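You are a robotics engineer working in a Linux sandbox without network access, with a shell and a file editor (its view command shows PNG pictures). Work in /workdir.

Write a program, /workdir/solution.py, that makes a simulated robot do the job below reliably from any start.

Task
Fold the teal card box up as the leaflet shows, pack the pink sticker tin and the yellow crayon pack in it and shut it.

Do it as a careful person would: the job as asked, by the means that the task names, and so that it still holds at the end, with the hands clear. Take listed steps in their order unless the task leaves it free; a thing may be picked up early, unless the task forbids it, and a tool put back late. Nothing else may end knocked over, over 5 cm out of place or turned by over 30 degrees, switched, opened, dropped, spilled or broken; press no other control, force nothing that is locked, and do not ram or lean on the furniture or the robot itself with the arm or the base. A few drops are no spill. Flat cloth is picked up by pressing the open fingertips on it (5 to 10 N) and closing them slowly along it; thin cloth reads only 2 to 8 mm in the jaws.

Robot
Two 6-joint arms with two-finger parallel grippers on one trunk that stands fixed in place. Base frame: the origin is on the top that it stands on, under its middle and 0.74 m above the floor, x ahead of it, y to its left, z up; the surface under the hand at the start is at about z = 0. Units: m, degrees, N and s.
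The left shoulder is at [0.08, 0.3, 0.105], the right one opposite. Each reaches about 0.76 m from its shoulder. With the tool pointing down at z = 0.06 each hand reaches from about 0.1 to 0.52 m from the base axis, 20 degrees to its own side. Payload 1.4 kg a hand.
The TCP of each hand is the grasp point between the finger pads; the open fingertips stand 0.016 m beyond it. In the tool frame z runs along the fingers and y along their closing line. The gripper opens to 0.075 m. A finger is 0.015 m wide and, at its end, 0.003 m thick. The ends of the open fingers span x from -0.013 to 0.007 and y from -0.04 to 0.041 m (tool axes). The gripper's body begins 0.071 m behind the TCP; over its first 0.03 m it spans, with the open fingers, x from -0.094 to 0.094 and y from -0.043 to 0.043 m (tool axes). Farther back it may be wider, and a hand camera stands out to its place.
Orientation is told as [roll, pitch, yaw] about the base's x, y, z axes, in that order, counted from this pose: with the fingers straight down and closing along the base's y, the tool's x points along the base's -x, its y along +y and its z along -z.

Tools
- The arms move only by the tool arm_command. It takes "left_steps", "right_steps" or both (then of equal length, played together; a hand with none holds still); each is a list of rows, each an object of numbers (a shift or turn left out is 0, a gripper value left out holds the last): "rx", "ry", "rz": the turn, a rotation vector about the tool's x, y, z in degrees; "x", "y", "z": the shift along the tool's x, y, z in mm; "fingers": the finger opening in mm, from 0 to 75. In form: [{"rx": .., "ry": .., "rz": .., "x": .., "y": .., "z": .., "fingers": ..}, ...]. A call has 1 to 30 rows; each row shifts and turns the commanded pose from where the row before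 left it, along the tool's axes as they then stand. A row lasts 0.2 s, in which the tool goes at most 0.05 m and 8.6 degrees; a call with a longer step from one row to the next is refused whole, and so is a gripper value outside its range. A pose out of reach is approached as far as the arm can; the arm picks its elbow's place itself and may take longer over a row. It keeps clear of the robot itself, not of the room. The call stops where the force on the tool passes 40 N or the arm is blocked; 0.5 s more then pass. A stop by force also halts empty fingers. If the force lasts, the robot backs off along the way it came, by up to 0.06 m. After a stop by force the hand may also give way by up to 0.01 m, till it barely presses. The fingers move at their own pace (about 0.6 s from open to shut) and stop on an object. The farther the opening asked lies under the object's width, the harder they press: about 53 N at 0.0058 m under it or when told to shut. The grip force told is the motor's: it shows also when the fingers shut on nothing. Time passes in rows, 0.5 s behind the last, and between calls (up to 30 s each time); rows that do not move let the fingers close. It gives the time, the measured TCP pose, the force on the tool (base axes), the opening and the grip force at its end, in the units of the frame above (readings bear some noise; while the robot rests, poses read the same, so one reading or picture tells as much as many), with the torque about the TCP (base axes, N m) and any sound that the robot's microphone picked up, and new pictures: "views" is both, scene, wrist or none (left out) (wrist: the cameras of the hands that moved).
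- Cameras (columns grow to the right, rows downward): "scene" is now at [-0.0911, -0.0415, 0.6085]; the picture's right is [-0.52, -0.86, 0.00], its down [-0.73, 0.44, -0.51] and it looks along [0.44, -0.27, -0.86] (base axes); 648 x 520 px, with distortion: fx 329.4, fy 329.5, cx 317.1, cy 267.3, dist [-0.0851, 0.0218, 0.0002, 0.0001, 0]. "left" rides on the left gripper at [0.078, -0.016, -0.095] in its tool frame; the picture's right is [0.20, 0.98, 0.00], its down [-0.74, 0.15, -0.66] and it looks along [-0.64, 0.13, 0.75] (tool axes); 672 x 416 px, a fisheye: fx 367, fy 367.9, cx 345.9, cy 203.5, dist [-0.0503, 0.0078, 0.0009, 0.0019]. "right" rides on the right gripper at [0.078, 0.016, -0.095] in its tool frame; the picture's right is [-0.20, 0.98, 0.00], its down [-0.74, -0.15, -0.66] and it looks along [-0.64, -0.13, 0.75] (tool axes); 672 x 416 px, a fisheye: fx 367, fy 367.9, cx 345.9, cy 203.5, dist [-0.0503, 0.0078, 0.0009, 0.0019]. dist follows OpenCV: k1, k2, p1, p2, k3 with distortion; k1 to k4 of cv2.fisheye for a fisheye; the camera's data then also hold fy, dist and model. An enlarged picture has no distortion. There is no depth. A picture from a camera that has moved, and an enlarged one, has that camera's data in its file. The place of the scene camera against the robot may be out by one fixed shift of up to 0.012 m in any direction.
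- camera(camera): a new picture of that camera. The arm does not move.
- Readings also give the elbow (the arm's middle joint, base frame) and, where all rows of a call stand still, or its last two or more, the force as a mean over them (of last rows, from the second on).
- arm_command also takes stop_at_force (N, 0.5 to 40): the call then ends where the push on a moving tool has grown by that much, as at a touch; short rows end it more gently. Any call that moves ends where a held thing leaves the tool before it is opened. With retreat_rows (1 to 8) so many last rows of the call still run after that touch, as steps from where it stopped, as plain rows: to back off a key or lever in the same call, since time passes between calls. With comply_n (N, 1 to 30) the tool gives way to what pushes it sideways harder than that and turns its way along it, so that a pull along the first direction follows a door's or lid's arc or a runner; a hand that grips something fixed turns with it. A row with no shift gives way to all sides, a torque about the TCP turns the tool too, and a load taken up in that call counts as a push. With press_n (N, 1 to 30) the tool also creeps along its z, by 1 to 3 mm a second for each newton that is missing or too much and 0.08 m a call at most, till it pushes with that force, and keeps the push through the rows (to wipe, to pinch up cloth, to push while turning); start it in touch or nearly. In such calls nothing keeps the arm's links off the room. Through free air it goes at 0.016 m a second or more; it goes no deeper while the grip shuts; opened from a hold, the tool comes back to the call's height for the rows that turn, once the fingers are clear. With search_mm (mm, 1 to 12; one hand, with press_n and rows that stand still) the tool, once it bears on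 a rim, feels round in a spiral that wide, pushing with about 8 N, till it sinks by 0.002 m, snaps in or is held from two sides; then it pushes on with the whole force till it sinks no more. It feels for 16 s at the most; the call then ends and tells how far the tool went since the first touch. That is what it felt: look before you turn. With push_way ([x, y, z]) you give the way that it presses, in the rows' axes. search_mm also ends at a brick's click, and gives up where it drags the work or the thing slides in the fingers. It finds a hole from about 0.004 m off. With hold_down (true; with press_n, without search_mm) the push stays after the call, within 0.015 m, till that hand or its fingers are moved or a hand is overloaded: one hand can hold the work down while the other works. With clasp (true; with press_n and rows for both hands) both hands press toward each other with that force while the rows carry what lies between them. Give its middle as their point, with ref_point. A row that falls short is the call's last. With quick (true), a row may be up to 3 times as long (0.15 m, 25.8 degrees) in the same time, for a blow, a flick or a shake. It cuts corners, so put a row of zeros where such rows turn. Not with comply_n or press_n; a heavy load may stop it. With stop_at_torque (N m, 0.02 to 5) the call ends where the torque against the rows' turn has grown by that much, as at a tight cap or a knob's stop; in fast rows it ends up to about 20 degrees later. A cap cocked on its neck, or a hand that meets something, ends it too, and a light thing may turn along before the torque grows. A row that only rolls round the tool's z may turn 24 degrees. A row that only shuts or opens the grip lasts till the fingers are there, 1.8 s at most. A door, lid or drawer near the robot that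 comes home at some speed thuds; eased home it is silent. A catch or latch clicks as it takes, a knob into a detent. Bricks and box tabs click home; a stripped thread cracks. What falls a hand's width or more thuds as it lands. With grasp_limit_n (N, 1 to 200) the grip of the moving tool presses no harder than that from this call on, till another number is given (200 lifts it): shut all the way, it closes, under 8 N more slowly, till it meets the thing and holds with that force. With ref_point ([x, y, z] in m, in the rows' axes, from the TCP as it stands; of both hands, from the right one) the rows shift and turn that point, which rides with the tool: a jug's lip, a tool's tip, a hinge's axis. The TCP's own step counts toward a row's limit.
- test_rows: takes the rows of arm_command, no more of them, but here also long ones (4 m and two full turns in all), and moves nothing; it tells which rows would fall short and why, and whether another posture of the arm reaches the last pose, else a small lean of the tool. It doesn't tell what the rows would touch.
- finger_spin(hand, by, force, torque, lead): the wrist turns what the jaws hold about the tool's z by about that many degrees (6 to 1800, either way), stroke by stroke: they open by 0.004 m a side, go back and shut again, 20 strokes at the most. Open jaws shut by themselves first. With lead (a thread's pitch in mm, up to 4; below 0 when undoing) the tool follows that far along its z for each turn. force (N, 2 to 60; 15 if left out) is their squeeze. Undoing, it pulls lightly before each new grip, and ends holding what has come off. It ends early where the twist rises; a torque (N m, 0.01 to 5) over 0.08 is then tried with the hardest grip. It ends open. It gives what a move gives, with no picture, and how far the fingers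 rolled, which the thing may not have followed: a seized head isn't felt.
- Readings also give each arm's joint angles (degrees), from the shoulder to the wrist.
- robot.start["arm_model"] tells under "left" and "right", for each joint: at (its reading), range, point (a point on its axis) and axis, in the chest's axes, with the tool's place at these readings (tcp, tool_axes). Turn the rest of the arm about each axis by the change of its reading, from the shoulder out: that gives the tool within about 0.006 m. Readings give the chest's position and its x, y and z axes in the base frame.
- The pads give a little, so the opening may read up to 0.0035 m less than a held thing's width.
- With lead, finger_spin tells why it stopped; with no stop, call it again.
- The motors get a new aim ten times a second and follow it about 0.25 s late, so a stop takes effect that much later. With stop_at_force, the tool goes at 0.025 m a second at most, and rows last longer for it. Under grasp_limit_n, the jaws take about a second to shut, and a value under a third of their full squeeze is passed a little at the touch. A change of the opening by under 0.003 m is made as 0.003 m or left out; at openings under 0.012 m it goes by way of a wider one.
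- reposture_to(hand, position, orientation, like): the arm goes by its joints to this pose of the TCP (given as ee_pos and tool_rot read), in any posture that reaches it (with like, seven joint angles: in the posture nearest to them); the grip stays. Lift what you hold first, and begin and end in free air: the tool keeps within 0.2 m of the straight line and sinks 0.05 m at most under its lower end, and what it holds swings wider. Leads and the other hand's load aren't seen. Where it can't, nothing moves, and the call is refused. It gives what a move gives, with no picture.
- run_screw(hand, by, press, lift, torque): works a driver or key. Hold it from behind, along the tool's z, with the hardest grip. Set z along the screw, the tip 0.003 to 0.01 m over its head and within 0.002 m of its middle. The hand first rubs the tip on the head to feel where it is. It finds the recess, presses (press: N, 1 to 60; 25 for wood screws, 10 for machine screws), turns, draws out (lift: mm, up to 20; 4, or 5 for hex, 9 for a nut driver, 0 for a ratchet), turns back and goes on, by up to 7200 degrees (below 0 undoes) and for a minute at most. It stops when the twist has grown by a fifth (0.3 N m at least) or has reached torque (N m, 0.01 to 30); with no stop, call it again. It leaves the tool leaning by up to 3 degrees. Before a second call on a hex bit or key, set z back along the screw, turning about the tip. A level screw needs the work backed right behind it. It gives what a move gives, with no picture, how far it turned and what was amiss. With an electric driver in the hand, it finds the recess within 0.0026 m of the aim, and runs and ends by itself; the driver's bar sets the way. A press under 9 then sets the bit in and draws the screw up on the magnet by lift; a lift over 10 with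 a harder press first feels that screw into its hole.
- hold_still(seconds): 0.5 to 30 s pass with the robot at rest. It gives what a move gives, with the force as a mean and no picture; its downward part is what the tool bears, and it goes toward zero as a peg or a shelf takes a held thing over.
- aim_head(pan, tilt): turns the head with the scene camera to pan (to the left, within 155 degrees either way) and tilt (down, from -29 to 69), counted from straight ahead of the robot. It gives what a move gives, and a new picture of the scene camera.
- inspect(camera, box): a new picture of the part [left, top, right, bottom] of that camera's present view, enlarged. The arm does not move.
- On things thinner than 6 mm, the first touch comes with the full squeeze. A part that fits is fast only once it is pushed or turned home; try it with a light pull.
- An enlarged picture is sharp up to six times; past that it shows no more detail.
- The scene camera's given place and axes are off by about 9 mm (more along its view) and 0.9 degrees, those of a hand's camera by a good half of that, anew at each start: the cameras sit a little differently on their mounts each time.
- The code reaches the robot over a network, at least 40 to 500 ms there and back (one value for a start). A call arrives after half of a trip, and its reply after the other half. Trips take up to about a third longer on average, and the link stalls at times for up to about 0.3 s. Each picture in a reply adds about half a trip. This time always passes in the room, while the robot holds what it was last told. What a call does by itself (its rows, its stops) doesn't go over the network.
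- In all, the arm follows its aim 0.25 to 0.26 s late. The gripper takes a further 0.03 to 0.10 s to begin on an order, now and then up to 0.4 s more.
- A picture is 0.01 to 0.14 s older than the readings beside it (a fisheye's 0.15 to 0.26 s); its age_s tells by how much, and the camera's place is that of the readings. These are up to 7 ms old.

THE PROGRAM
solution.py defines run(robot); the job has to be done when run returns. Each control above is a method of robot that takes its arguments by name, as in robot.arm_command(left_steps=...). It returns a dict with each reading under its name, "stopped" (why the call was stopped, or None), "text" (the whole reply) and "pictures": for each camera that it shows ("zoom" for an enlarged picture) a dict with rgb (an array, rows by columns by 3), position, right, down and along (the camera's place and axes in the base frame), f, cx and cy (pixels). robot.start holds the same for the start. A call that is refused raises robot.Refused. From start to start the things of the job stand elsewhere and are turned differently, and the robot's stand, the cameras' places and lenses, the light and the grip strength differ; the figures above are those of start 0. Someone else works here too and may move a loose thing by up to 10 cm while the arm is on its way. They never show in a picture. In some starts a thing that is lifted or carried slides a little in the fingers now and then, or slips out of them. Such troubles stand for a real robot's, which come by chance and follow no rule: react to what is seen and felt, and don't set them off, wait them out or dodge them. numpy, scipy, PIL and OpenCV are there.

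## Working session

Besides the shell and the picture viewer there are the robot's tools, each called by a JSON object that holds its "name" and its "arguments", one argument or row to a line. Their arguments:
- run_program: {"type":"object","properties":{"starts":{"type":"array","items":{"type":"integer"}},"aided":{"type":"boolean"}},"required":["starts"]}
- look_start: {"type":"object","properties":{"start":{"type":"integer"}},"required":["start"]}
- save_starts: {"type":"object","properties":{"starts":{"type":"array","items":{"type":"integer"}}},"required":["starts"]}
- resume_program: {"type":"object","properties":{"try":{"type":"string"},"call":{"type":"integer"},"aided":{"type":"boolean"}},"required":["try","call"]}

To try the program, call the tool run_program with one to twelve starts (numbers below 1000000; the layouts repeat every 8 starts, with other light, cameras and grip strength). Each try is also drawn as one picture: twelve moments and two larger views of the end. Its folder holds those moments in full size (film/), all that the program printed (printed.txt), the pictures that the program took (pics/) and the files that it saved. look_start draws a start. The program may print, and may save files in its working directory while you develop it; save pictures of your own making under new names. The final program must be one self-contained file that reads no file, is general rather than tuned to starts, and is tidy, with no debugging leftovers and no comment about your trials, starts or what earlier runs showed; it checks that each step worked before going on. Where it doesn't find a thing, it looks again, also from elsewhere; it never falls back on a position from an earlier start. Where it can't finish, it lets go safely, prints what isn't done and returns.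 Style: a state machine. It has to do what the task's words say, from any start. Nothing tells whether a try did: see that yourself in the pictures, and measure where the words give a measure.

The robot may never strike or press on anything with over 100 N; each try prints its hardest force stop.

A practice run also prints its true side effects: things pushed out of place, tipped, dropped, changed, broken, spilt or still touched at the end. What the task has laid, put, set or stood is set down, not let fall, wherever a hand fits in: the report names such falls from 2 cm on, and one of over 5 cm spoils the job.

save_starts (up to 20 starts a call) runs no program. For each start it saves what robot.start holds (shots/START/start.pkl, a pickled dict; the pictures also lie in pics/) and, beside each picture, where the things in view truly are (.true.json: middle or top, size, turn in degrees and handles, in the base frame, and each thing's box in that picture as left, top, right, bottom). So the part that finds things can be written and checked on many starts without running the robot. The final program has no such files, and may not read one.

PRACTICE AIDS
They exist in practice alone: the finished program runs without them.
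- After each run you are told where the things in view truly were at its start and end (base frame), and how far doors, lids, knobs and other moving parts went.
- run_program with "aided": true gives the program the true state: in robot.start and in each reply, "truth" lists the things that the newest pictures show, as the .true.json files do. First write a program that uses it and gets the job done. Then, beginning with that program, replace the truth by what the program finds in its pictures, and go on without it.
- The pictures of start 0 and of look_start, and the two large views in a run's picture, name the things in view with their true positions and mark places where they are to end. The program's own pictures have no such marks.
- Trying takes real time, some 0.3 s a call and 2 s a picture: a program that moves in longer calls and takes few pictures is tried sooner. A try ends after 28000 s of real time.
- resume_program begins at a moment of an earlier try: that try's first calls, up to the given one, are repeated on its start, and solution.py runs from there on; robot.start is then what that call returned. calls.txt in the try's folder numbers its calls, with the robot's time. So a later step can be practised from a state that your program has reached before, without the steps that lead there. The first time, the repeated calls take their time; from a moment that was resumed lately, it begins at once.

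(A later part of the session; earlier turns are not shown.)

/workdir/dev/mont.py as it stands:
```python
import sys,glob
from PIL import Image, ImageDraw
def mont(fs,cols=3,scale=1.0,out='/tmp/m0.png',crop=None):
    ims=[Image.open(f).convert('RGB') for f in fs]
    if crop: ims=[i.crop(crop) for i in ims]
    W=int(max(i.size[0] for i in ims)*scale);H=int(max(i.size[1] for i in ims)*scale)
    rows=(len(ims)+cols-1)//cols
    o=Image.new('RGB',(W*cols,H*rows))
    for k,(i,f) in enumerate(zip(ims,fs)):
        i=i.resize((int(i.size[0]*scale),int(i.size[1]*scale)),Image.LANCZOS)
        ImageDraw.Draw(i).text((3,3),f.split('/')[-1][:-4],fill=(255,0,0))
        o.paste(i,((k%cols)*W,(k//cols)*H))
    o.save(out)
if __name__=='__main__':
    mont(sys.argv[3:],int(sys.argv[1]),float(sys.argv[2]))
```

```bash
cd /workdir; cat src/b_rig.py src/d_plan.py dev/truth.py
```

```text
# ---------------------------------------------------------------- driving the arms

class Hitch(Exception):
    """A step did not go as planned."""


ROW_KEYS = ("rx", "ry", "rz", "x", "y", "z")
PARKED = {"left": np.array([30.0, -30, 100, 75, 0, 0]), "right": np.array([-30.0, -30, 100, 75, 0, 0])}


class Arm:
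    """One arm. Poses are true ones: the offsets found for its joints stand between them and the readings."""

    def __init__(self, rig, hand):
        self.rig, self.hand = rig, hand
        self.offsets = np.zeros(6)
        self.command = self.reading()
        self.command_known = False

    def reading(self):
        reply = self.rig.reply
        pose = shift(*np.array(reply[self.hand + "_ee_pos"]) * 1000)
        pose[:3, :3] = Rotation.from_euler("xyz", reply[self.hand + "_tool_rot"], degrees=True).as_matrix() @ DOWN[:3, :3]
        return pose

    def joints(self):
        return joints_for(self.hand, self.reading()) + self.offsets

    def pose(self):
        return pose_at(self.hand, self.joints())

    def aim(self):
        return pose_at(self.hand, joints_for(self.hand, self.command) + self.offsets)

    def gap(self):
        return self.rig.reply[self.hand + "_finger_gap"] * 1000

    def balls(self):
        return balls(self.hand, self.joints()[None], self.gap())[0]

    def play(self, poses, gaps=None, push=-UP, **options):
        """Go through the poses, a row for each."""
        gaps = [gaps] * len(poses) if np.ndim(gaps) == 0 else gaps
        rows, last = [], self.command
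        for pose, gap in zip(pose_at(self.hand, joints_for(self.hand, np.array(poses)) - self.offsets), gaps):
            for step in between(last, pose, 48, 8.4):
                row = dict(zip(ROW_KEYS, map(float, untwist(inverse(last) @ step))))
                rows.append((row if gap is None else row | {"fingers": float(np.clip(gap, 0, WIDE))}, step))
                last = step
        for first in range(0, len(rows), 30):
            batch = rows[first:first + 30]
            if "press_n" in options:
                options["push_way"] = [float(v) for v in push @ self.command[:3, :3]]
            reply = self.rig.ask("arm_command", **{self.hand + "_steps": [row for row, _ in batch]}, **options)
            self.command = batch[-1][1].copy()
            trouble = reply["stopped"] or next((value for key, value in reply.items() if "out of reach" in key), None)
            if trouble:
                self.command, self.command_known = self.reading(), False
                raise Hitch(f"{self.hand} arm: {trouble}")
            if "press_n" in options:
                self.command[:3, 3] += push * ((self.reading() - self.command)[:3, 3] @ push)
                self.command_known = False

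    def move(self, poses, gap=None, step=20.0, turn=5.0, **options):
        """Go through the poses along straight lines."""
        starts = [self.aim(), *poses]
        self.play([pose for a, b in zip(starts, poses) for pose in between(a, b, step, turn)], gap, **options)

    def stay(self, rows, gap=None, **options):
        self.play([self.aim()] * rows, gap, **options)

    def rise(self, height, gap=None, step=12.0):
        self.move([shift(z=height) @ self.aim()], gap, step)

    def resync(self):
        """Pressing moves the commanded pose by an untold amount; in free air, set it anew."""
        if not self.command_known:
            self.command, self.command_known = self.reading(), True
            turn = Rotation.from_matrix(self.command[:3, :3] @ DOWN[:3, :3]).as_euler("xyz", degrees=True)
            try:
                self.rig.ask("reposture_to", hand=self.hand, position=[float(v) for v in self.command[:3, 3] / 1000],
                             orientation=[float(v) for v in turn], like=self.rig.reply[self.hand + "_joint angles"])
            except Hitch:
                self.command_known = False

    def travel(self, goal, blocks, gap=None, **options):
        """Go to a pose or to joint angles by a way that is clear."""
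        self.resync()
        goal = joints_for(self.hand, goal) if goal.ndim == 2 else goal
        start = joints_for(self.hand, self.aim())
        if np.abs(goal - start).max() < 1.5 and gap is None:
            return
        room = Room(blocks, self.rig.arms[OTHER[self.hand]].balls())
        way = find_way(room, self.hand, start, goal, max(self.gap(), gap or 0))
        if way is None:
            raise Hitch(f"no clear way for the {self.hand} arm")
        self.play(pose_at(self.hand, np.vstack([joint_line(a, b, 5.0)[1:] for a, b in zip(way, way[1:])])), gap, **options)


class Rig:
    """The robot, its newest readings and its two arms."""

    def __init__(self, robot):
        self.robot, self.reply = robot, robot.start
        self.arms = {hand: Arm(self, hand) for hand in HANDS}

    def ask(self, control, **arguments):
        try:
            reply = getattr(self.robot, control)(**arguments)
        except self.robot.Refused as refusal:
            raise Hitch(f"{control} refused: {refusal}") from refusal
        if "left_ee_pos" in reply:
            self.reply = reply
        return reply


# ---------------------------------------------------------------- choosing how to do a stroke

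GOOD_ENOUGH, WORKABLE = 8.0, -12.0


def worth(clearance):
    return np.interp(clearance, [-100, 0, 6, 20], [-500, -40, 8, 20])


class Stroke:
    """The ways in which a hand could work on the box, and those in which the other could hold it down, in the box's frame.

    ways: (cost, key poses, settings); holds: (cost, pose); touched: panels that the working hand may meet;
    folds: the creases' angles at the stroke's far end.
    """

    def __init__(self, box, ways, gap, touched, holds=(), folds=None):
        self.box, self.gap, self.touched, self.folds = box, gap, touched, folds
        ways, holds = sorted(ways, key=lambda way: way[0]), sorted(holds, key=lambda hold: hold[0])
        self.costs, self.poses = np.array([way[0] for way in ways]), np.array([way[1] for way in ways])
        self.settings = [way[2] for way in ways]
        self.hold_costs, self.holds = np.array([hold[0] for hold in holds]), np.array([[hold[1]] for hold in holds])

    @staticmethod
    def ranked(room, hand, poses, costs, gap, most):
        """(score, clearance, index, joint angles) of the reachable ones among the pose lists, the best first."""
        joints = joints_for(hand, poses)
        chosen = np.flatnonzero(joint_room(joints).min(1) > 1.0)[:most]
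        if not len(chosen):
            return []
        clear = room.clearance(hand, joints[chosen].reshape(-1, 6), gap, True).reshape(len(chosen), -1).min(1)
        scores = worth(clear) - costs[chosen]
        return [(scores[i], clear[i], chosen[i], joints[chosen[i]]) for i in np.argsort(-scores)]

    def best(self, place, things, least=-np.inf):
        """(score, working hand, settings, holding pose) with the box at that place; the hand is None if none beats least."""
        box, best = self.box.changed(place), (least, None, None, None)
        room = Room(things + box.blocks(self.touched))
        for hand in HANDS:
            ways = [way for way in self.ranked(room, hand, place @ self.poses, self.costs, self.gap, 90) if way[0] > best[0]]
            if ways and not len(self.holds):
                best = (ways[0][0], hand, self.settings[ways[0][2]], None)
            elif ways:
                hold_room = Room(things + box.blocks() + box.changed(folds=self.folds).blocks())
                holds = self.ranked(hold_room, OTHER[hand], place @ self.holds, self.hold_costs, 0.0, 200)[:100]
                if not holds:
                    continue
                hold_clear, hold_index = np.array([hold[1] for hold in holds]), [hold[2] for hold in holds]
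                holding = balls(OTHER[hand], np.array([hold[3][0] for hold in holds]), 0.0)
                for score, clear, index, joints in ways[:16]:
                    if score <= best[0]:
                        break
                    apart = np.min([arms_apart(holding, posture) for posture in balls(hand, joints, self.gap)], 0)
                    scores = worth(np.minimum(np.minimum(apart, hold_clear), clear)) - self.costs[index] - self.hold_costs[hold_index]
                    if scores.max() > best[0]:
                        best = (scores.max(), hand, self.settings[index], place @ self.holds[hold_index[scores.argmax()], 0])
        return best


def holds_at(spots):
    """Ways to press shut fingertips on the spots (x, y, cost) of the flat card."""
    return [(cost + tilt_cost, fingertip(shift(x, y, CARD) @ spin("z", yaw) @ spin("y", -tilt), 1))
            for x, y, cost in spots for yaw in range(0, 360, 30) for tilt, tilt_cost in ((14, 0), (0, 1.5), (27, 2.5))]

np.set_printoptions(precision=1,suppress=True,linewidth=170)
import pickle, time, traceback
OFF={'left':np.array([1.52,0.82,0.05,2.93,0.81,1.5]),'right':np.array([0.27,0.7,-0.1,0.26,-1.92,-1.97])}
TXT=open('out.txt','w')
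def P(*a): print(*a,file=TXT,flush=True)
TRUTH={}
def note(r):
    for t in r.get('truth') or []: TRUTH[t['name']]=t
    for k,v in r.items():
        if 'sound' in k or 'hear' in k or 'micro' in k: P('SOUND',k,v)
_ask=Rig.ask
def ask(s,c,**k):
    r=_ask(s,c,**k); note(r); return r
Rig.ask=ask
def true_box():
    t=TRUTH['teal card box']; x,y=np.array(t['centre'][:2])*1000; yaw=t['yaw']
    return Box(planar(x,y,yaw),{n:TRUTH['teal card box '+n]['now'] for n in PANELS if 'teal card box '+n in TRUTH})
def true_things():
    t=TRUTH.get('card box leaflet',dict(centre=[0.515,-0.027,0.133],yaw=-98)); L=planar(t['centre'][0]*1000,t['centre'][1]*1000,t['yaw'])
    out=[(L@shift(0,-96,0)@spin('x',-22)@shift(0,60,143),np.array([210,60,143.]))]
    for n in('pink sticker tin','yellow crayon pack'):
        if n in TRUTH:
            t=TRUTH[n]; out.append((shift(*np.array(t['centre'])*1000)@spin('z',t['yaw']),np.array(t['size'])*500))
    return out
def show(arm,tag='',frame=None):
    if 'teal card box' not in TRUTH: return
    h=arm.hand; r=arm.rig.reply; b=TRUTH['teal card box']; F=inverse(true_box().place if frame is None else frame); N=arm.pose(); A=arm.aim()
    P(tag,h[0],'tip',carry(F@N,[0,0,TIP]),'lag',F[:3,:3]@(carry(N,[0,0,TIP])-carry(A,[0,0,TIP])),'F',F[:3,:3]@r[h+'_ft_force'],'gap %.1f'%arm.gap(),'box',*[int(1000*c) for c in b['centre'][:2]],'%.0f'%b['yaw'],b['tilt'],
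        ' '.join('%s=%.0f'%(''.join(w[0] for w in n[14:].split()),t['now']) for n,t in TRUTH.items() if 'now' in t and abs(t['now'])>1.5))
def zoom(rig,pt,w=70):
    c=rig.ask('camera',camera='scene')['pictures']['scene']; d=np.array(pt)/1000-c['position']
    a,e=(d@c['right'])/(d@c['along']),(d@c['down'])/(d@c['along']); k=c['dist']; r2=a*a+e*e; q=1+k[0]*r2+k[1]*r2*r2
    u=np.clip(c['cx']+c['f']*a*q,w,648-w); v=np.clip(c['cy']+c['f']*e*q,w*.8,520-w*.8)
    rig.ask('inspect',camera='scene',box=[int(u-w),int(v-w*.8),int(u+w),int(v+w*.8)])
class Eyes:
    def __init__(s,rig):
        s.rig=rig; note(rig.robot.start)
        for h in HANDS: rig.arms[h].offsets=OFF[h]
    def box(s,guess=None): s.rig.ask('camera',camera='scene'); return true_box()
    def things(s): return true_things()
```

```bash
cd /workdir; cat dev/p1.py dev/p2.py
```

```text
def pinch_pose(F,x,a,gap,lean,flip,z=0):
    return fingertip(F@shift(x,-a,1.5+z)@spin('x',lean),flip,gap/2)
def worth(c): return np.interp(c,[-100,0,10,25],[-500,-40,15,25])
def best_pair(b,works,holds,gap,skip=()):
    box=b.box(); room=Room(b.blocks()+box.blocks(skip)); full=Room(b.blocks()+box.blocks())
    W=[]
    for h,poses,cost,info in works:
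        q=joints_for(h,np.array(poses))
        if joint_room(q).min()<2: continue
        c=room.clearance(h,q,gap,True).min(); W.append((worth(c)-cost,c,h,q,info,cost))
    W.sort(key=lambda w:-w[0]); b.p('works',len(W),[(round(w[1]),w[2][0],w[4]) for w in W[:4]])
    if holds is None: return W[0][2],W[0][4],None
    H={}
    for h in HANDS:
        T=np.array([t for t,_ in holds]); cost=np.array([c for _,c in holds]); q=joints_for(h,T); c=full.clearance(h,q,0,True); k=np.argsort(-(worth(c)-cost))[:150]
        H[h]=(T[k],q[k],c[k],cost[k],balls(h,q[k],0))
    best=None
    for sc,c,h,q,info,cw in W[:40]:
        T,qh,ch,cost,B=H[OTHER[h]]; A=balls(h,q,gap); ra=np.tile(BALL_RADII,len(q)); A=A.reshape(-1,3)
        d=(np.sqrt(np.maximum(dot(B,B)[...,None]+dot(A,A)-2*B@A.T,0))-BALL_RADII[:,None]-ra).min((1,2))-10
        s=worth(np.minimum(np.minimum(d,ch),c))-cost-cw; k=s.argmax()
        if best is None or s[k]>best[0]: best=(s[k],h,info,T[k],(c,ch[k],d[k]))
    b.p('chosen',best[0],best[1],best[2],np.array(best[4]),carry(inverse(box.place)@best[3],[0,0,TIP]))
    return best[1:4]
def hold_options(box,spots):
    out=[]
    for u,v,c in spots:
        for yaw in range(0,360,30):
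            for t,ct in((13.6,0),(28,3),(0,2)):
                out.append((fingertip(box.place@shift(u,v,3)@spin('z',yaw)@spin('y',-t),1),c+ct))
    return out
def hold(b,h,T,N=18):
    b.travel(h,shift(z=30)@T,0); b.move(h,[shift(z=5)@T]); b.stay(h,7,press_n=N,hold_down=True); b.show(h,'hold')
def unhold(b,h):
    b.move(h,[shift(z=25)@b.aim(h)],step=8); b.sync(h)
def park(b,h): b.travel(h,PARK[h])
def lift_edge(b,n,xs,P=18,N=20,top=30):
    F=b.box().crease(n); L=DEPTH[n]; a=7; g=min(75,L+a+7)
    h,(flip,x),_=best_pair(b,[(h,[pinch_pose(F,x,a,g,l,flip) for l in(-2,top)],abs(x-np.mean(xs))*.05,(flip,x)) for h in HANDS for flip in(1,-1) for x in xs],None,g)
    park(b,OTHER[h])
    b.travel(h,pinch_pose(F,x,a,g,-2,flip,35),g); b.move(h,[pinch_pose(F,x,a,g,-2,flip,5)])
    b.stay(h,6,press_n=N); b.stay(h,4,0,press_n=N,grasp_limit_n=P); b.show(h,'pinch',F); g=b.gap(h); z=carry(inverse(F)@b.aim(h),[0,0,TIP])[2]-1.5
    b.move(h,[pinch_pose(F,x,a,g,top,flip,z+1.5)],turn=7,press_n=N*.8,push_way=unit(F[:3,:3]@[0,.25,-1])); b.show(h,'roll',F)
    b.stay(h,2,75,grasp_limit_n=200); b.move(h,[shift(z=30)@b.aim(h)],step=10); b.sync(h); b.look(); b.show(h,'SET',F)
def over_pose(F,L,x,th,lean,rho,flip,gap,e,bite=0):
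    R=spin('x',lean)@spin('y',rho)
    if th<90+lean: tip=carry(spin('x',th),[x,L-bite,-1.5])+carry(spin('x',lean),[0,0,-e])
    else: tip=carry(spin('x',th),[x,L-e-bite,-1.5])
    return fingertip(F@shift(*tip)@R,flip,-gap/2)
def fold_over(b,n,xs,spots,top=160,N=18,slow=False,lean0=None,wait=0):
    box=b.box(); F=box.crease(n); L=DEPTH[n]; th0=box.folds[n]; g=50
    def path(x,lean,rho,flip,ths,bite=0): return [over_pose(F,L,x,t,np.interp(t,[60,150],[lean,min(lean/2,-8)]),rho,flip,g,min(13,L*math.sin(math.radians(th0))),bite*np.interp(t,[45,90],[1,0])) for t in ths]
    works=[(h,path(x,lean,rho,flip,[th0,50,90,130,170]),abs(x-np.mean(xs))*.03+abs(rho)*.15+(30+lean)*.6,(x,lean,rho,flip)) for h in HANDS for flip in(1,-1) for x in xs for lean in(lean0 or (-30,-22,-15)) for rho in(-25,-12,0,12,25)]
    h,o,T=best_pair(b,works,hold_options(box,spots),g,(n,))
    start=path(*o,[th0],-6)[0]
    b.travel(h,shift(z=25)@start,g); hold(b,OTHER[h],T); b.move(h,[start]); b.show(h,'start',F)
    ths=np.arange(th0,top+1,(top-th0)/18)
    if slow:
        for t in ths: b.move(h,path(*o,[t],4)); b.show(h,'th %d'%t,F)
    else: b.move(h,path(*o,ths,4)); b.show(h,'over',F)
    if N:
        b.stay(h,8,press_n=N); b.show(h,'press',F)
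        if wait: b.note(b.r.hold_still(seconds=wait)); b.show(h,'waited',F)
    b.look()
    ths=np.arange(top,50,-10)
    if slow:
        for t in ths: b.move(h,path(*o,[t])); b.show(h,'back %d'%t,F)
    else: b.move(h,path(*o,ths))
    b.move(h,[shift(z=35)@b.aim(h)]); b.sync(h); b.show(h,'SET',F); unhold(b,OTHER[h])

def drag(b,goal,N=3):
    box=b.box(); a=unplanar(box.place); g=np.array(goal,float); works=[]
    for h in HANDS:
        for u,v,c in((0,0,0),(0,50,0),(0,-40,1),(0,190,3)):
            for yaw in range(0,360,30):
                G=fingertip(shift(u,v,3)@spin('z',yaw)@spin('y',-13.6),1)
                works.append((h,[planar(*(a+(g-a)*t))@G for t in(0,.5,1)],c,G))
    W=[(min(b.room(h).clearance(h,joints_for(h,np.array(P)),75,True).min(),25)-c,h,G) for h,P,c,G in works]
    s,h,G=max(W,key=lambda w:w[0]); b.p('drag',s,h,carry(G,[0,0,TIP]))
    T=box.place@G; b.travel(h,shift(z=30)@T,75); b.move(h,[shift(z=4)@T]); b.stay(h,6,press_n=N); b.show(h,'down')
    dz=b.aim(h)[2,3]-T[2,3]
    b.move(h,[shift(z=dz)@planar(*(a+(g-a)*t))@G for t in np.linspace(0,1,7)[1:]],step=6,turn=1.5,press_n=N); b.show(h,'dragged')
    b.move(h,[shift(z=30)@b.aim(h)],step=8); b.sync(h); b.look(); b.show(h,'up')
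def side_spots(s): return [(-s*u,v,c) for u in(0,50) for v,c in((-170,12),(-110,8),(-60,0),(65,0),(110,8),(170,12))]
def ear_poses(box,n,phis,rho,flip,lean=0):
    # pushing fingertip runs round the crease; the other finger stays outside the side wall
    S=box.frames()[PANELS[n][0]]; way=np.sign(PANELS[n][1]); out=[]; gaps=[]
    # side frame: x along, y up the wall, z inward
    for p in phis:
        c,s=math.cos(math.radians(p)),math.sin(math.radians(p)); r=np.interp(p,[0,90,170],[44,42,36]); off=1.5+np.interp(p,[0,90,180],[2,5,2])
        x=way*(78.2+r*c+off*s); z=r*s-off*c; zp=z-1.5
        g=np.clip(zp+np.interp(p,[60,100],[0,12]),0,75) if p>45 else 0.
        F=S@shift(x,38,zp)@spin('x',-90)@spin('x',lean)@spin('y',rho*way)
        out.append(fingertip(F,flip,g/2)); gaps.append(g)
    return out,gaps
def fold_ear(b,n,spots,top=140):
    box=b.box(); p0=box.folds[n]-12
    works=[(h,ear_poses(box,n,[p0,45,90,top],rho,flip,l)[0],abs(rho-15)*.15+abs(l-8)*.2,(rho,flip,l)) for h in HANDS for flip in(1,-1) for rho in(0,15,30) for l in(0,8,18)]
    h,o,T=best_pair(b,works,hold_options(box,spots),40,(n,))
    P,G=ear_poses(box,n,np.linspace(p0,top,16),*o)
    b.travel(h,shift(z=35)@P[0],0); hold(b,OTHER[h],T,10); b.move(h,[P[0]]); b.show(h,'start')
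    b.play(h,P[1:8],G[1:8]); b.show(h,'half'); b.play(h,P[8:],G[8:]); b.show(h,'round'); b.look()
    P,G=ear_poses(box,n,[180],*o); E=P[0]@shift(y=0)
    S=box.frames()[PANELS[n][0]]; way=np.sign(PANELS[n][1])
    E=fingertip(S@shift(way*42,36,1.5)@spin('x',-90)@spin('x',o[2]*.5)@spin('y',o[0]*way),o[1])
    g0=b.gap(h); W=between(b.aim(h),E,4,5); b.play(h,W+[E]*2,list(np.linspace(g0,8,len(W)))+[5,5]); b.show(h,'squeezed'); b.look()
    E2=E@shift(y=0); O=fingertip(S@shift(way*48,40,27)@spin('x',-90)@spin('y',o[0]*way),o[1])
    W=between(E,O,5,5); b.play(h,W,list(np.linspace(12,68,len(W)))); b.show(h,'opened')
    b.move(h,[shift(z=40)@b.aim(h)]); b.show(h,'SET'); unhold(b,OTHER[h])
```

```bash
cd /workdir; ls pics start0 start0/pics runs/002_start0 runs/002_start0/pics runs/022_start6 runs/016_start6 | head -150; cat shots/6/pics/*scene*.true.json | head -c 5000
```

```text
pics:

runs/002_start0:
calls.txt
film
film.png
pics
printed.txt
solution.py

runs/002_start0/pics:
000_left.json
000_left.png
000_right.json
000_right.png
000_scene.json
000_scene.png
001_scene.json
001_scene.png
002_scene.json
002_scene.png
003_zoom.json
003_zoom.png
004_zoom.json
004_zoom.png
005_zoom.json
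005_zoom.png
006_zoom.json
006_zoom.png
007_zoom.json
007_zoom.png
008_zoom.json
008_zoom.png

runs/016_start6:
calls.txt
film
film.png
out.txt
pics
printed.txt
solution.py

runs/022_start6:
calls.txt
film
film.png
out.txt
pics
printed.txt
probe.pkl
solution.py

start0:
pics

start0/pics:
000_left.json
000_left.png
000_right.json
000_right.png
000_scene.json
000_scene.png
{"time_s": 0.0, "things": [{"name": "teal card box", "centre": [0.214, -0.122, 0.002], "size": [0.183, 0.163, 0.003], "yaw": 1.0, "tilt": 0, "foot_top_z": [0.0, 0.003], "box": [223, 201, 345, 316]}, {"name": "pink sticker tin", "centre": [0.169, -0.439, 0.009], "size": [0.085, 0.054, 0.017], "yaw": 30.0, "tilt": 0, "foot_top_z": [0.0, 0.017], "box": [408, 179, 441, 208]}, {"name": "teal card box inside", "top": [0.214, -0.12, 0.003], "size": [0.156, 0.126], "yaw": 1.0}, {"name": "yellow crayon pack", "centre": [0.328, -0.404, 0.008], "size": [0.1, 0.05, 0.016], "yaw": 32.0, "tilt": 0, "foot_top_z": [0.0, 0.016], "box": [347, 135, 400, 172]}, {"name": "teal card box right lid wing", "centre": [0.321, 0.099, 0.002], "handles": [[0.341, 0.114, 0.002]], "moves": "turns", "axis": [0.01, -1.0, 0.0], "pivot": [0.299, 0.096, 0.002], "now": 0.0, "shut_open": [90.0, 0.0], "box": [126, 248, 194, 290]}, {"name": "teal card box lid flap", "centre": [0.211, 0.196, 0.002], "handles": [[0.211, 0.213, 0.002]], "moves": "turns", "axis": [1.0, 0.01, 0.0], "pivot": [0.211, 0.171, 0.002], "now": 0.0, "shut_open": [90.0, 0.0], "box": [100, 294, 152, 382]}, {"name": "teal card box lid", "centre": [0.212, 0.095, 0.002], "moves": "turns", "axis": [1.0, 0.01, 0.0], "pivot": [0.213, 0.018, 0.002], "now": 0.0, "shut_open": [90.0, 0.0], "box": [122, 253, 235, 377]}, {"name": "teal card box right back ear", "centre": [0.334, -0.013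, 0.002], "handles": [[0.329, 0.01, 0.002]], "moves": "turns", "axis": [1.0, 0.01, 0.0], "pivot": [0.335, -0.042, 0.002], "now": 0.0, "shut_open": [90.0, 0.0], "box": [188, 216, 224, 250]}, {"name": "card box leaflet", "centre": [0.515, -0.027, 0.133], "size": [0.42, 0.193, 0.265], "yaw": -98.0, "tilt": 0, "foot_top_z": [0.0, 0.265], "box": [-17, 4, 287, 236]}, {"name": "teal card box left lid wing", "centre": [0.102, 0.097, 0.002], "handles": [[0.083, 0.111, 0.002]], "moves": "turns", "axis": [-0.01, 1.0, 0.0], "pivot": [0.125, 0.094, 0.002], "now": 0.0, "shut_open": [90.0, 0.0], "box": [157, 331, 234, 395]}, {"name": "teal card box back wall", "centre": [0.213, -0.011, 0.002], "moves": "turns", "axis": [1.0, 0.01, 0.0], "pivot": [0.213, -0.04, 0.002], "now": -0.0, "shut_open": [90.0, 0.0], "box": [195, 238, 266, 333]}, {"name": "teal card box inner wall", "centre": [0.216, -0.297, 0.002], "handles": [[0.216, -0.317, 0.002]], "moves": "turns", "axis": [-1.0, -0.01, 0.0], "pivot": [0.216, -0.268, 0.002], "now": -0.0, "shut_open": [90.0, 0.0], "box": [324, 177, 396, 254]}, {"name": "teal card box wall top", "centre": [0.216, -0.265, 0.002], "moves": "turns", "axis": [-1.0, -0.01, 0.0], "pivot": [0.216, -0.261, 0.002], "now": -0.0, "shut_open": [90.0, 0.0], "box": [322, 188, 373, 256]}, {"name": "teal card box left front ear", "centre": [0.095, -0.231, 0.002], "handles": [[0.106, -0.253, 0.002]], "moves": "turns", "axis": [-1.0, -0.01, 0.0], "pivot": [0.094, -0.201, 0.002], "now": -0.0, "shut_open": [90.0, 0.0], "box": [344, 258, 385, 297]}, {"name": "teal card box right side", "centre": [0.335, -0.12, 0.002], "moves": "turns", "axis": [0.01, -1.0, 0.0], "pivot": [0.306, -0.121, 0.002], "now": -0.0, "shut_open": [90.0, 0.0], "box": [213, 182, 295, 237]}, {"name": "teal card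 box front wall", "centre": [0.215, -0.232, 0.002], "moves": "turns", "axis": [-1.0, -0.01, 0.0], "pivot": [0.215, -0.203, 0.002], "now": -0.0, "shut_open": [90.0, 0.0], "box": [296, 188, 372, 272]}]}
```

View /workdir/start0/pics/000_scene.png

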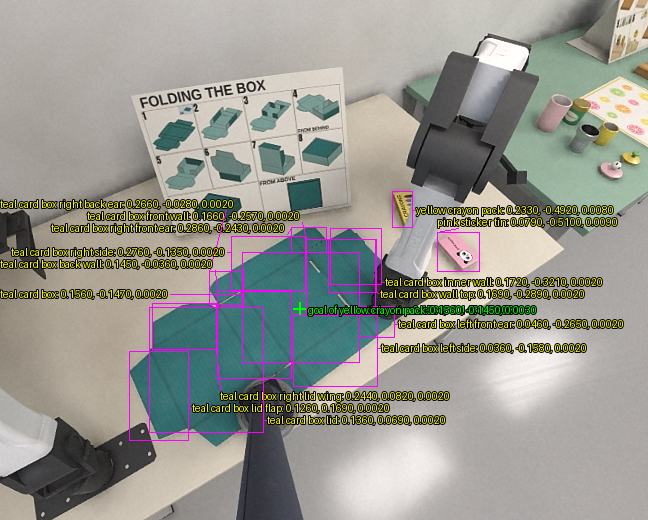

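```bash
cd /workdir; python3 dev/mont.py 2 1 runs/002_start0/pics/003_zoom.png runs/002_start0/pics/004_zoom.png runs/002_start0/pics/005_zoom.png runs/002_start0/pics/006_zoom.png; cat runs/016_start6/out.txt | tail -40
```

```text
roll r tip [ 2.4 26.7 12.9] lag [2.4 6.2 1.9] rot [ 1.9 -1.1 -0. ] F [-2.2 -7.2 19.6] gap 49.0 0 box [221, -123, 2] 1.0 0 rs=11
SET r tip [ 1.2 21.6 32.6] lag [1.1 1.1 0. ] rot [ 0.1 -0.4  0.1] F [ 0.2 -0.6 -1.6] gap 74.8 0 box [217, -122, 2] 0.0 0 rs=11
works 64 [(27, 'r', (0, -15, 0, -1)), (31, 'r', (-25, -15, 0, -1)), (36, 'r', (-50, -15, 0, -1)), (26, 'r', (-25, -15, 12, -1))]
chosen 5.800000000000001 right (0, -15, 0, -1) [26.6 52.  27.2] [-40. 170.   3.]
travel right clear [10.7 13. ] way 3
travel left clear [65.  29.9] way 2
hold l tip [-40.6 171.8   3.7] lag [-0.6  1.8  0. ] rot [ 0.1 -0.2  0. ] F [ 0.5  0.1 17.8] gap 0.0 44 box [217, -122, 2] 0.0 0 rs=11
start r tip [-0.2 36.5  7.4] lag [-0.2  1.6  0.9] rot [-0.  -0.   0.1] F [-0.2  0.7  1.2] gap 49.6 0 box [217, -122, 2] 0.0 0 rs=11
th 10 r tip [ 0.8 28.5  3.5] lag [ 0.8  3.4 -1.1] rot [ 0.1 -0.   0.2] F [-0.4  2.4  0.4] gap 49.6 0 box [217, -122, 2] 0.0 0 rs=11
th 18 r tip [ 0.3 28.   9.6] lag [ 0.3  4.5 -1.9] rot [0.5 0.2 0.3] F [ 0.3  1.3 -2.1] gap 49.6 0 box [217, -122, 3] 0.0 0 rs=14
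th 26 r tip [-0.7 27.8 16.2] lag [-0.7  6.8 -1.9] rot [0.9 0.3 0.4] F [ 1.  -1.2 -1.5] gap 50.0 1 box [217, -122, 7] 0.0 2 rs=16 l=2
th 34 r tip [-1.9 26.3 22.1] lag [-1.9  8.7 -2.3] rot [1.5 0.5 0.4] F [-1.1  4.8 -0.1] gap 50.0 2 box [217, -122, 11] 0.0 4 rs=19 l=4
th 41 r tip [-2.4 25.5 27. ] lag [-2.4 12.2 -3.1] rot [2.2 0.8 0.5] F [-1.1  4.9 -0.3] gap 50.0 2 box [217, -122, 14] 0.0 5 rs=22 l=5
th 49 r tip [-3.3 24.1 32.4] lag [-3.3 15.4 -3.1] rot [2.8 1.  0.7] F [-1.3  6.1 -0.9] gap 50.0 2 box [217, -121, 16] 0.0 6 rs=26 l=6 bw=1
th 57 r tip [-3.6 21.3 37. ] lag [-3.6 17.9 -3.5] rot [3.4 1.2 1. ] F [-0.8  5.4 -1. ] gap 50.3 2 box [217, -121, 16] 0.0 6 rs=31 l=6 bw=1
th 64 r tip [-4.1 18.6 41.2] lag [-4.1 21.1 -3.5] rot [3.6 1.2 1.1] F [-0.6  6.  -1.8] gap 50.3 3 box [217, -121, 16] 0.0 7 rs=36 l=6 bw=1
th 72 r tip [-4.1 13.  44.5] lag [-4.1 22.  -3.3] rot [4.3 0.9 0.9] F [-2.1  7.2  0.1] gap 50.3 2 box [217, -122, 13] 0.0 5 rs=45 l=4 bw=1 lbe=1
th 80 r tip [-2.9  4.4 48.1] lag [-2.9 19.7 -1.9] rot [4.1 0.6 1. ] F [-1.1  5.6 -0.5] gap 50.0 2 box [217, -122, 9] 0.0 3 rs=56 l=2 bw=1 lbe=1
th 88 r tip [-1.4 -4.7 49.7] lag [-1.4 16.7 -1.5] rot [3.3 0.1 0.9] F [-1.   4.8 -1. ] gap 50.0 2 box [217, -122, 5] 0.0 2 rs=67 l=1 bw=1 lbe=1
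th 95 r tip [ -0.4 -13.3  50.4] lag [-0.4 14.4 -0.8] rot [3.  0.2 0.7] F [-0.6  4.8  0.4] gap 50.0 2 box [217, -122, 2] 0.0 0 rs=76 lbe=1
th 103 r tip [ -0.4 -19.   49.6] lag [-0.4 14.8 -0.5] rot [2.9 0.2 0.6] F [-1.2  5.1  2.6] gap 50.0 2 box [217, -122, 2] 0.0 0 rs=82 lbe=1
th 111 r tip [ -0.5 -23.4  48.3] lag [-0.5 16.5  0.2] rot [3.2 0.2 0.8] F [-1.   4.2  2. ] gap 50.0 2 box [217, -122, 2] 0.0 0 rs=86 lbe=1
th 119 r tip [ -1.3 -29.3  46.1] lag [-1.3 16.3  0.7] rot [3.3 0.1 0.7] F [-1.3  4.3  2. ] gap 50.0 1 box [217, -122, 2] 0.0 0 rs=94 lbe=1
th 126 r tip [ -1.2 -35.9  42.6] lag [-1.2 15.1  0.6] rot [ 3.1 -0.1  1. ] F [-1.   3.2  4.1] gap 50.0 1 box [217, -122, 2] 0.0 0 rs=103 lbe=1
th 134 r tip [ -1.  -41.5  39.6] lag [-1.  14.4  1.8] rot [ 2.8 -0.1  0.6] F [-0.6  3.3  3.5] gap 50.0 1 box [217, -122, 2] 0.0 0 rs=111 lbe=1
th 142 r tip [ -1.1 -47.2  34.4] lag [-1.1 13.   1.4] rot [2.7 0.1 0.8] F [-1.6  4.8  3.4] gap 50.0 2 box [217, -122, 2] 0.0 0 rs=122 lbe=1
th 150 r tip [ -1.3 -50.9  29.4] lag [-1.3 12.9  1.6] rot [ 2.5 -0.2  0.6] F [-0.4  3.5  3. ] gap 50.0 1 box [217, -122, 2] 0.0 0 rs=131 lbe=1
press r tip [  0.2 -51.8  20.4] lag [ 0.2 12.   0.1] rot [ 2.7 -0.3  0.5] F [-2.1  0.2 15.4] gap 49.6 0 box [217, -122, 2] 0.0 0 rs=140 rbe=-7 rfe=-7 lbe=1
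press more r tip [  2.5 -51.4  14.5] lag [ 2.4 12.6  0.2] rot [ 3.1 -0.9  0.3] F [-3.3  0.8 25.5] gap 49.6 0 box [217, -122, 2] 0.0 0 rs=144 rbe=-17 rfe=-16 lbe=1
back 150 r tip [  0.5 -49.1  20.1] lag [ 0.5 14.7 -7.7] rot [ 3.3 -0.7  0.3] F [1.  0.3 3. ] gap 50.0 1 box [217, -122, 2] 0.0 0 rs=138 rbe=-9 rfe=-9 lbe=1
back 140 r tip [ -0.6 -46.6  25.7] lag [-0.6 12.3 -8.8] rot [ 2.6 -0.   0.3] F [2.3 0.5 1.1] gap 50.0 2 box [217, -122, 2] 0.0 0 rs=129 rbe=-4 rfe=-4 lbe=1
back 130 r tip [ -0.6 -42.9  31.4] lag [-0.6 10.1 -9. ] rot [ 2.1 -0.1  0.2] F [ 1.7 -1.  -0.5] gap 50.0 1 box [217, -122, 2] 0.0 0 rs=119 rbe=-4 lbe=1 rfe=-4
back 120 r tip [ -1.1 -37.7  36.6] lag [-1.1  8.6 -8.5] rot [1.7 0.  0.4] F [0.7 1.  0.2] gap 50.0 0 box [217, -122, 2] 0.0 0 rs=109 rbe=-4 lbe=1 rfe=-4
back 110 r tip [ -1.  -31.9  39.9] lag [-1.   6.9 -8.7] rot [0.9 0.2 0.1] F [ 1.3 -0.  -2. ] gap 50.0 1 box [217, -122, 2] 0.0 0 rs=101 rbe=-4 lbe=1 rfe=-4
back 100 r tip [ -0.7 -25.9  41.8] lag [-0.7  5.1 -8.9] rot [0.8 0.3 0.1] F [ 0.5 -1.  -0.6] gap 49.6 1 box [217, -122, 2] 0.0 0 rs=92 rbe=-4 lbe=1 rfe=-4
back 90 r tip [  0.4 -18.9  42.8] lag [ 0.4  3.9 -8.7] rot [0.5 0.  0.1] F [ 1.2 -1.7 -0.8] gap 49.6 0 box [217, -122, 2] 0.0 0 rs=83 rbe=-4 lbe=1 rfe=-4
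back 80 r tip [  0.6 -11.   42.5] lag [ 0.6  3.9 -8.3] rot [ 0.3 -0.1  0. ] F [ 2.3 -2.9 -0.9] gap 49.6 0 box [217, -122, 2] 0.0 0 rs=80 rbe=-4 lbe=1 rfe=-4
back 70 r tip [ 0.6 -3.5 39.8] lag [ 0.6  2.6 -8.8] rot [ 0.2  0.3 -0.1] F [ 0.5 -2.3 -0.7] gap 49.6 0 box [217, -122, 2] 0.0 0 rs=80 rbe=-4 rfe=-4 lbe=1
back 60 r tip [ 1.1  5.6 35.6] lag [ 1.1  2.9 -8.8] rot [-0.   0.  -0.1] F [ 0.4 -1.9 -1.1] gap 49.6 0 box [217, -122, 2] 0.0 0 rs=80 rbe=-4 rfe=-4 lbe=1
SET r tip [ 0.4  5.9 69.8] lag [ 0.4  3.2 -0. ] rot [-0.2 -0.2 -0. ] F [-0.6 -0.5 -1.2] gap 49.6 0 box [217, -122, 2] 0.0 0 rs=80 lbe=1 rbe=-4 rfe=-4
```

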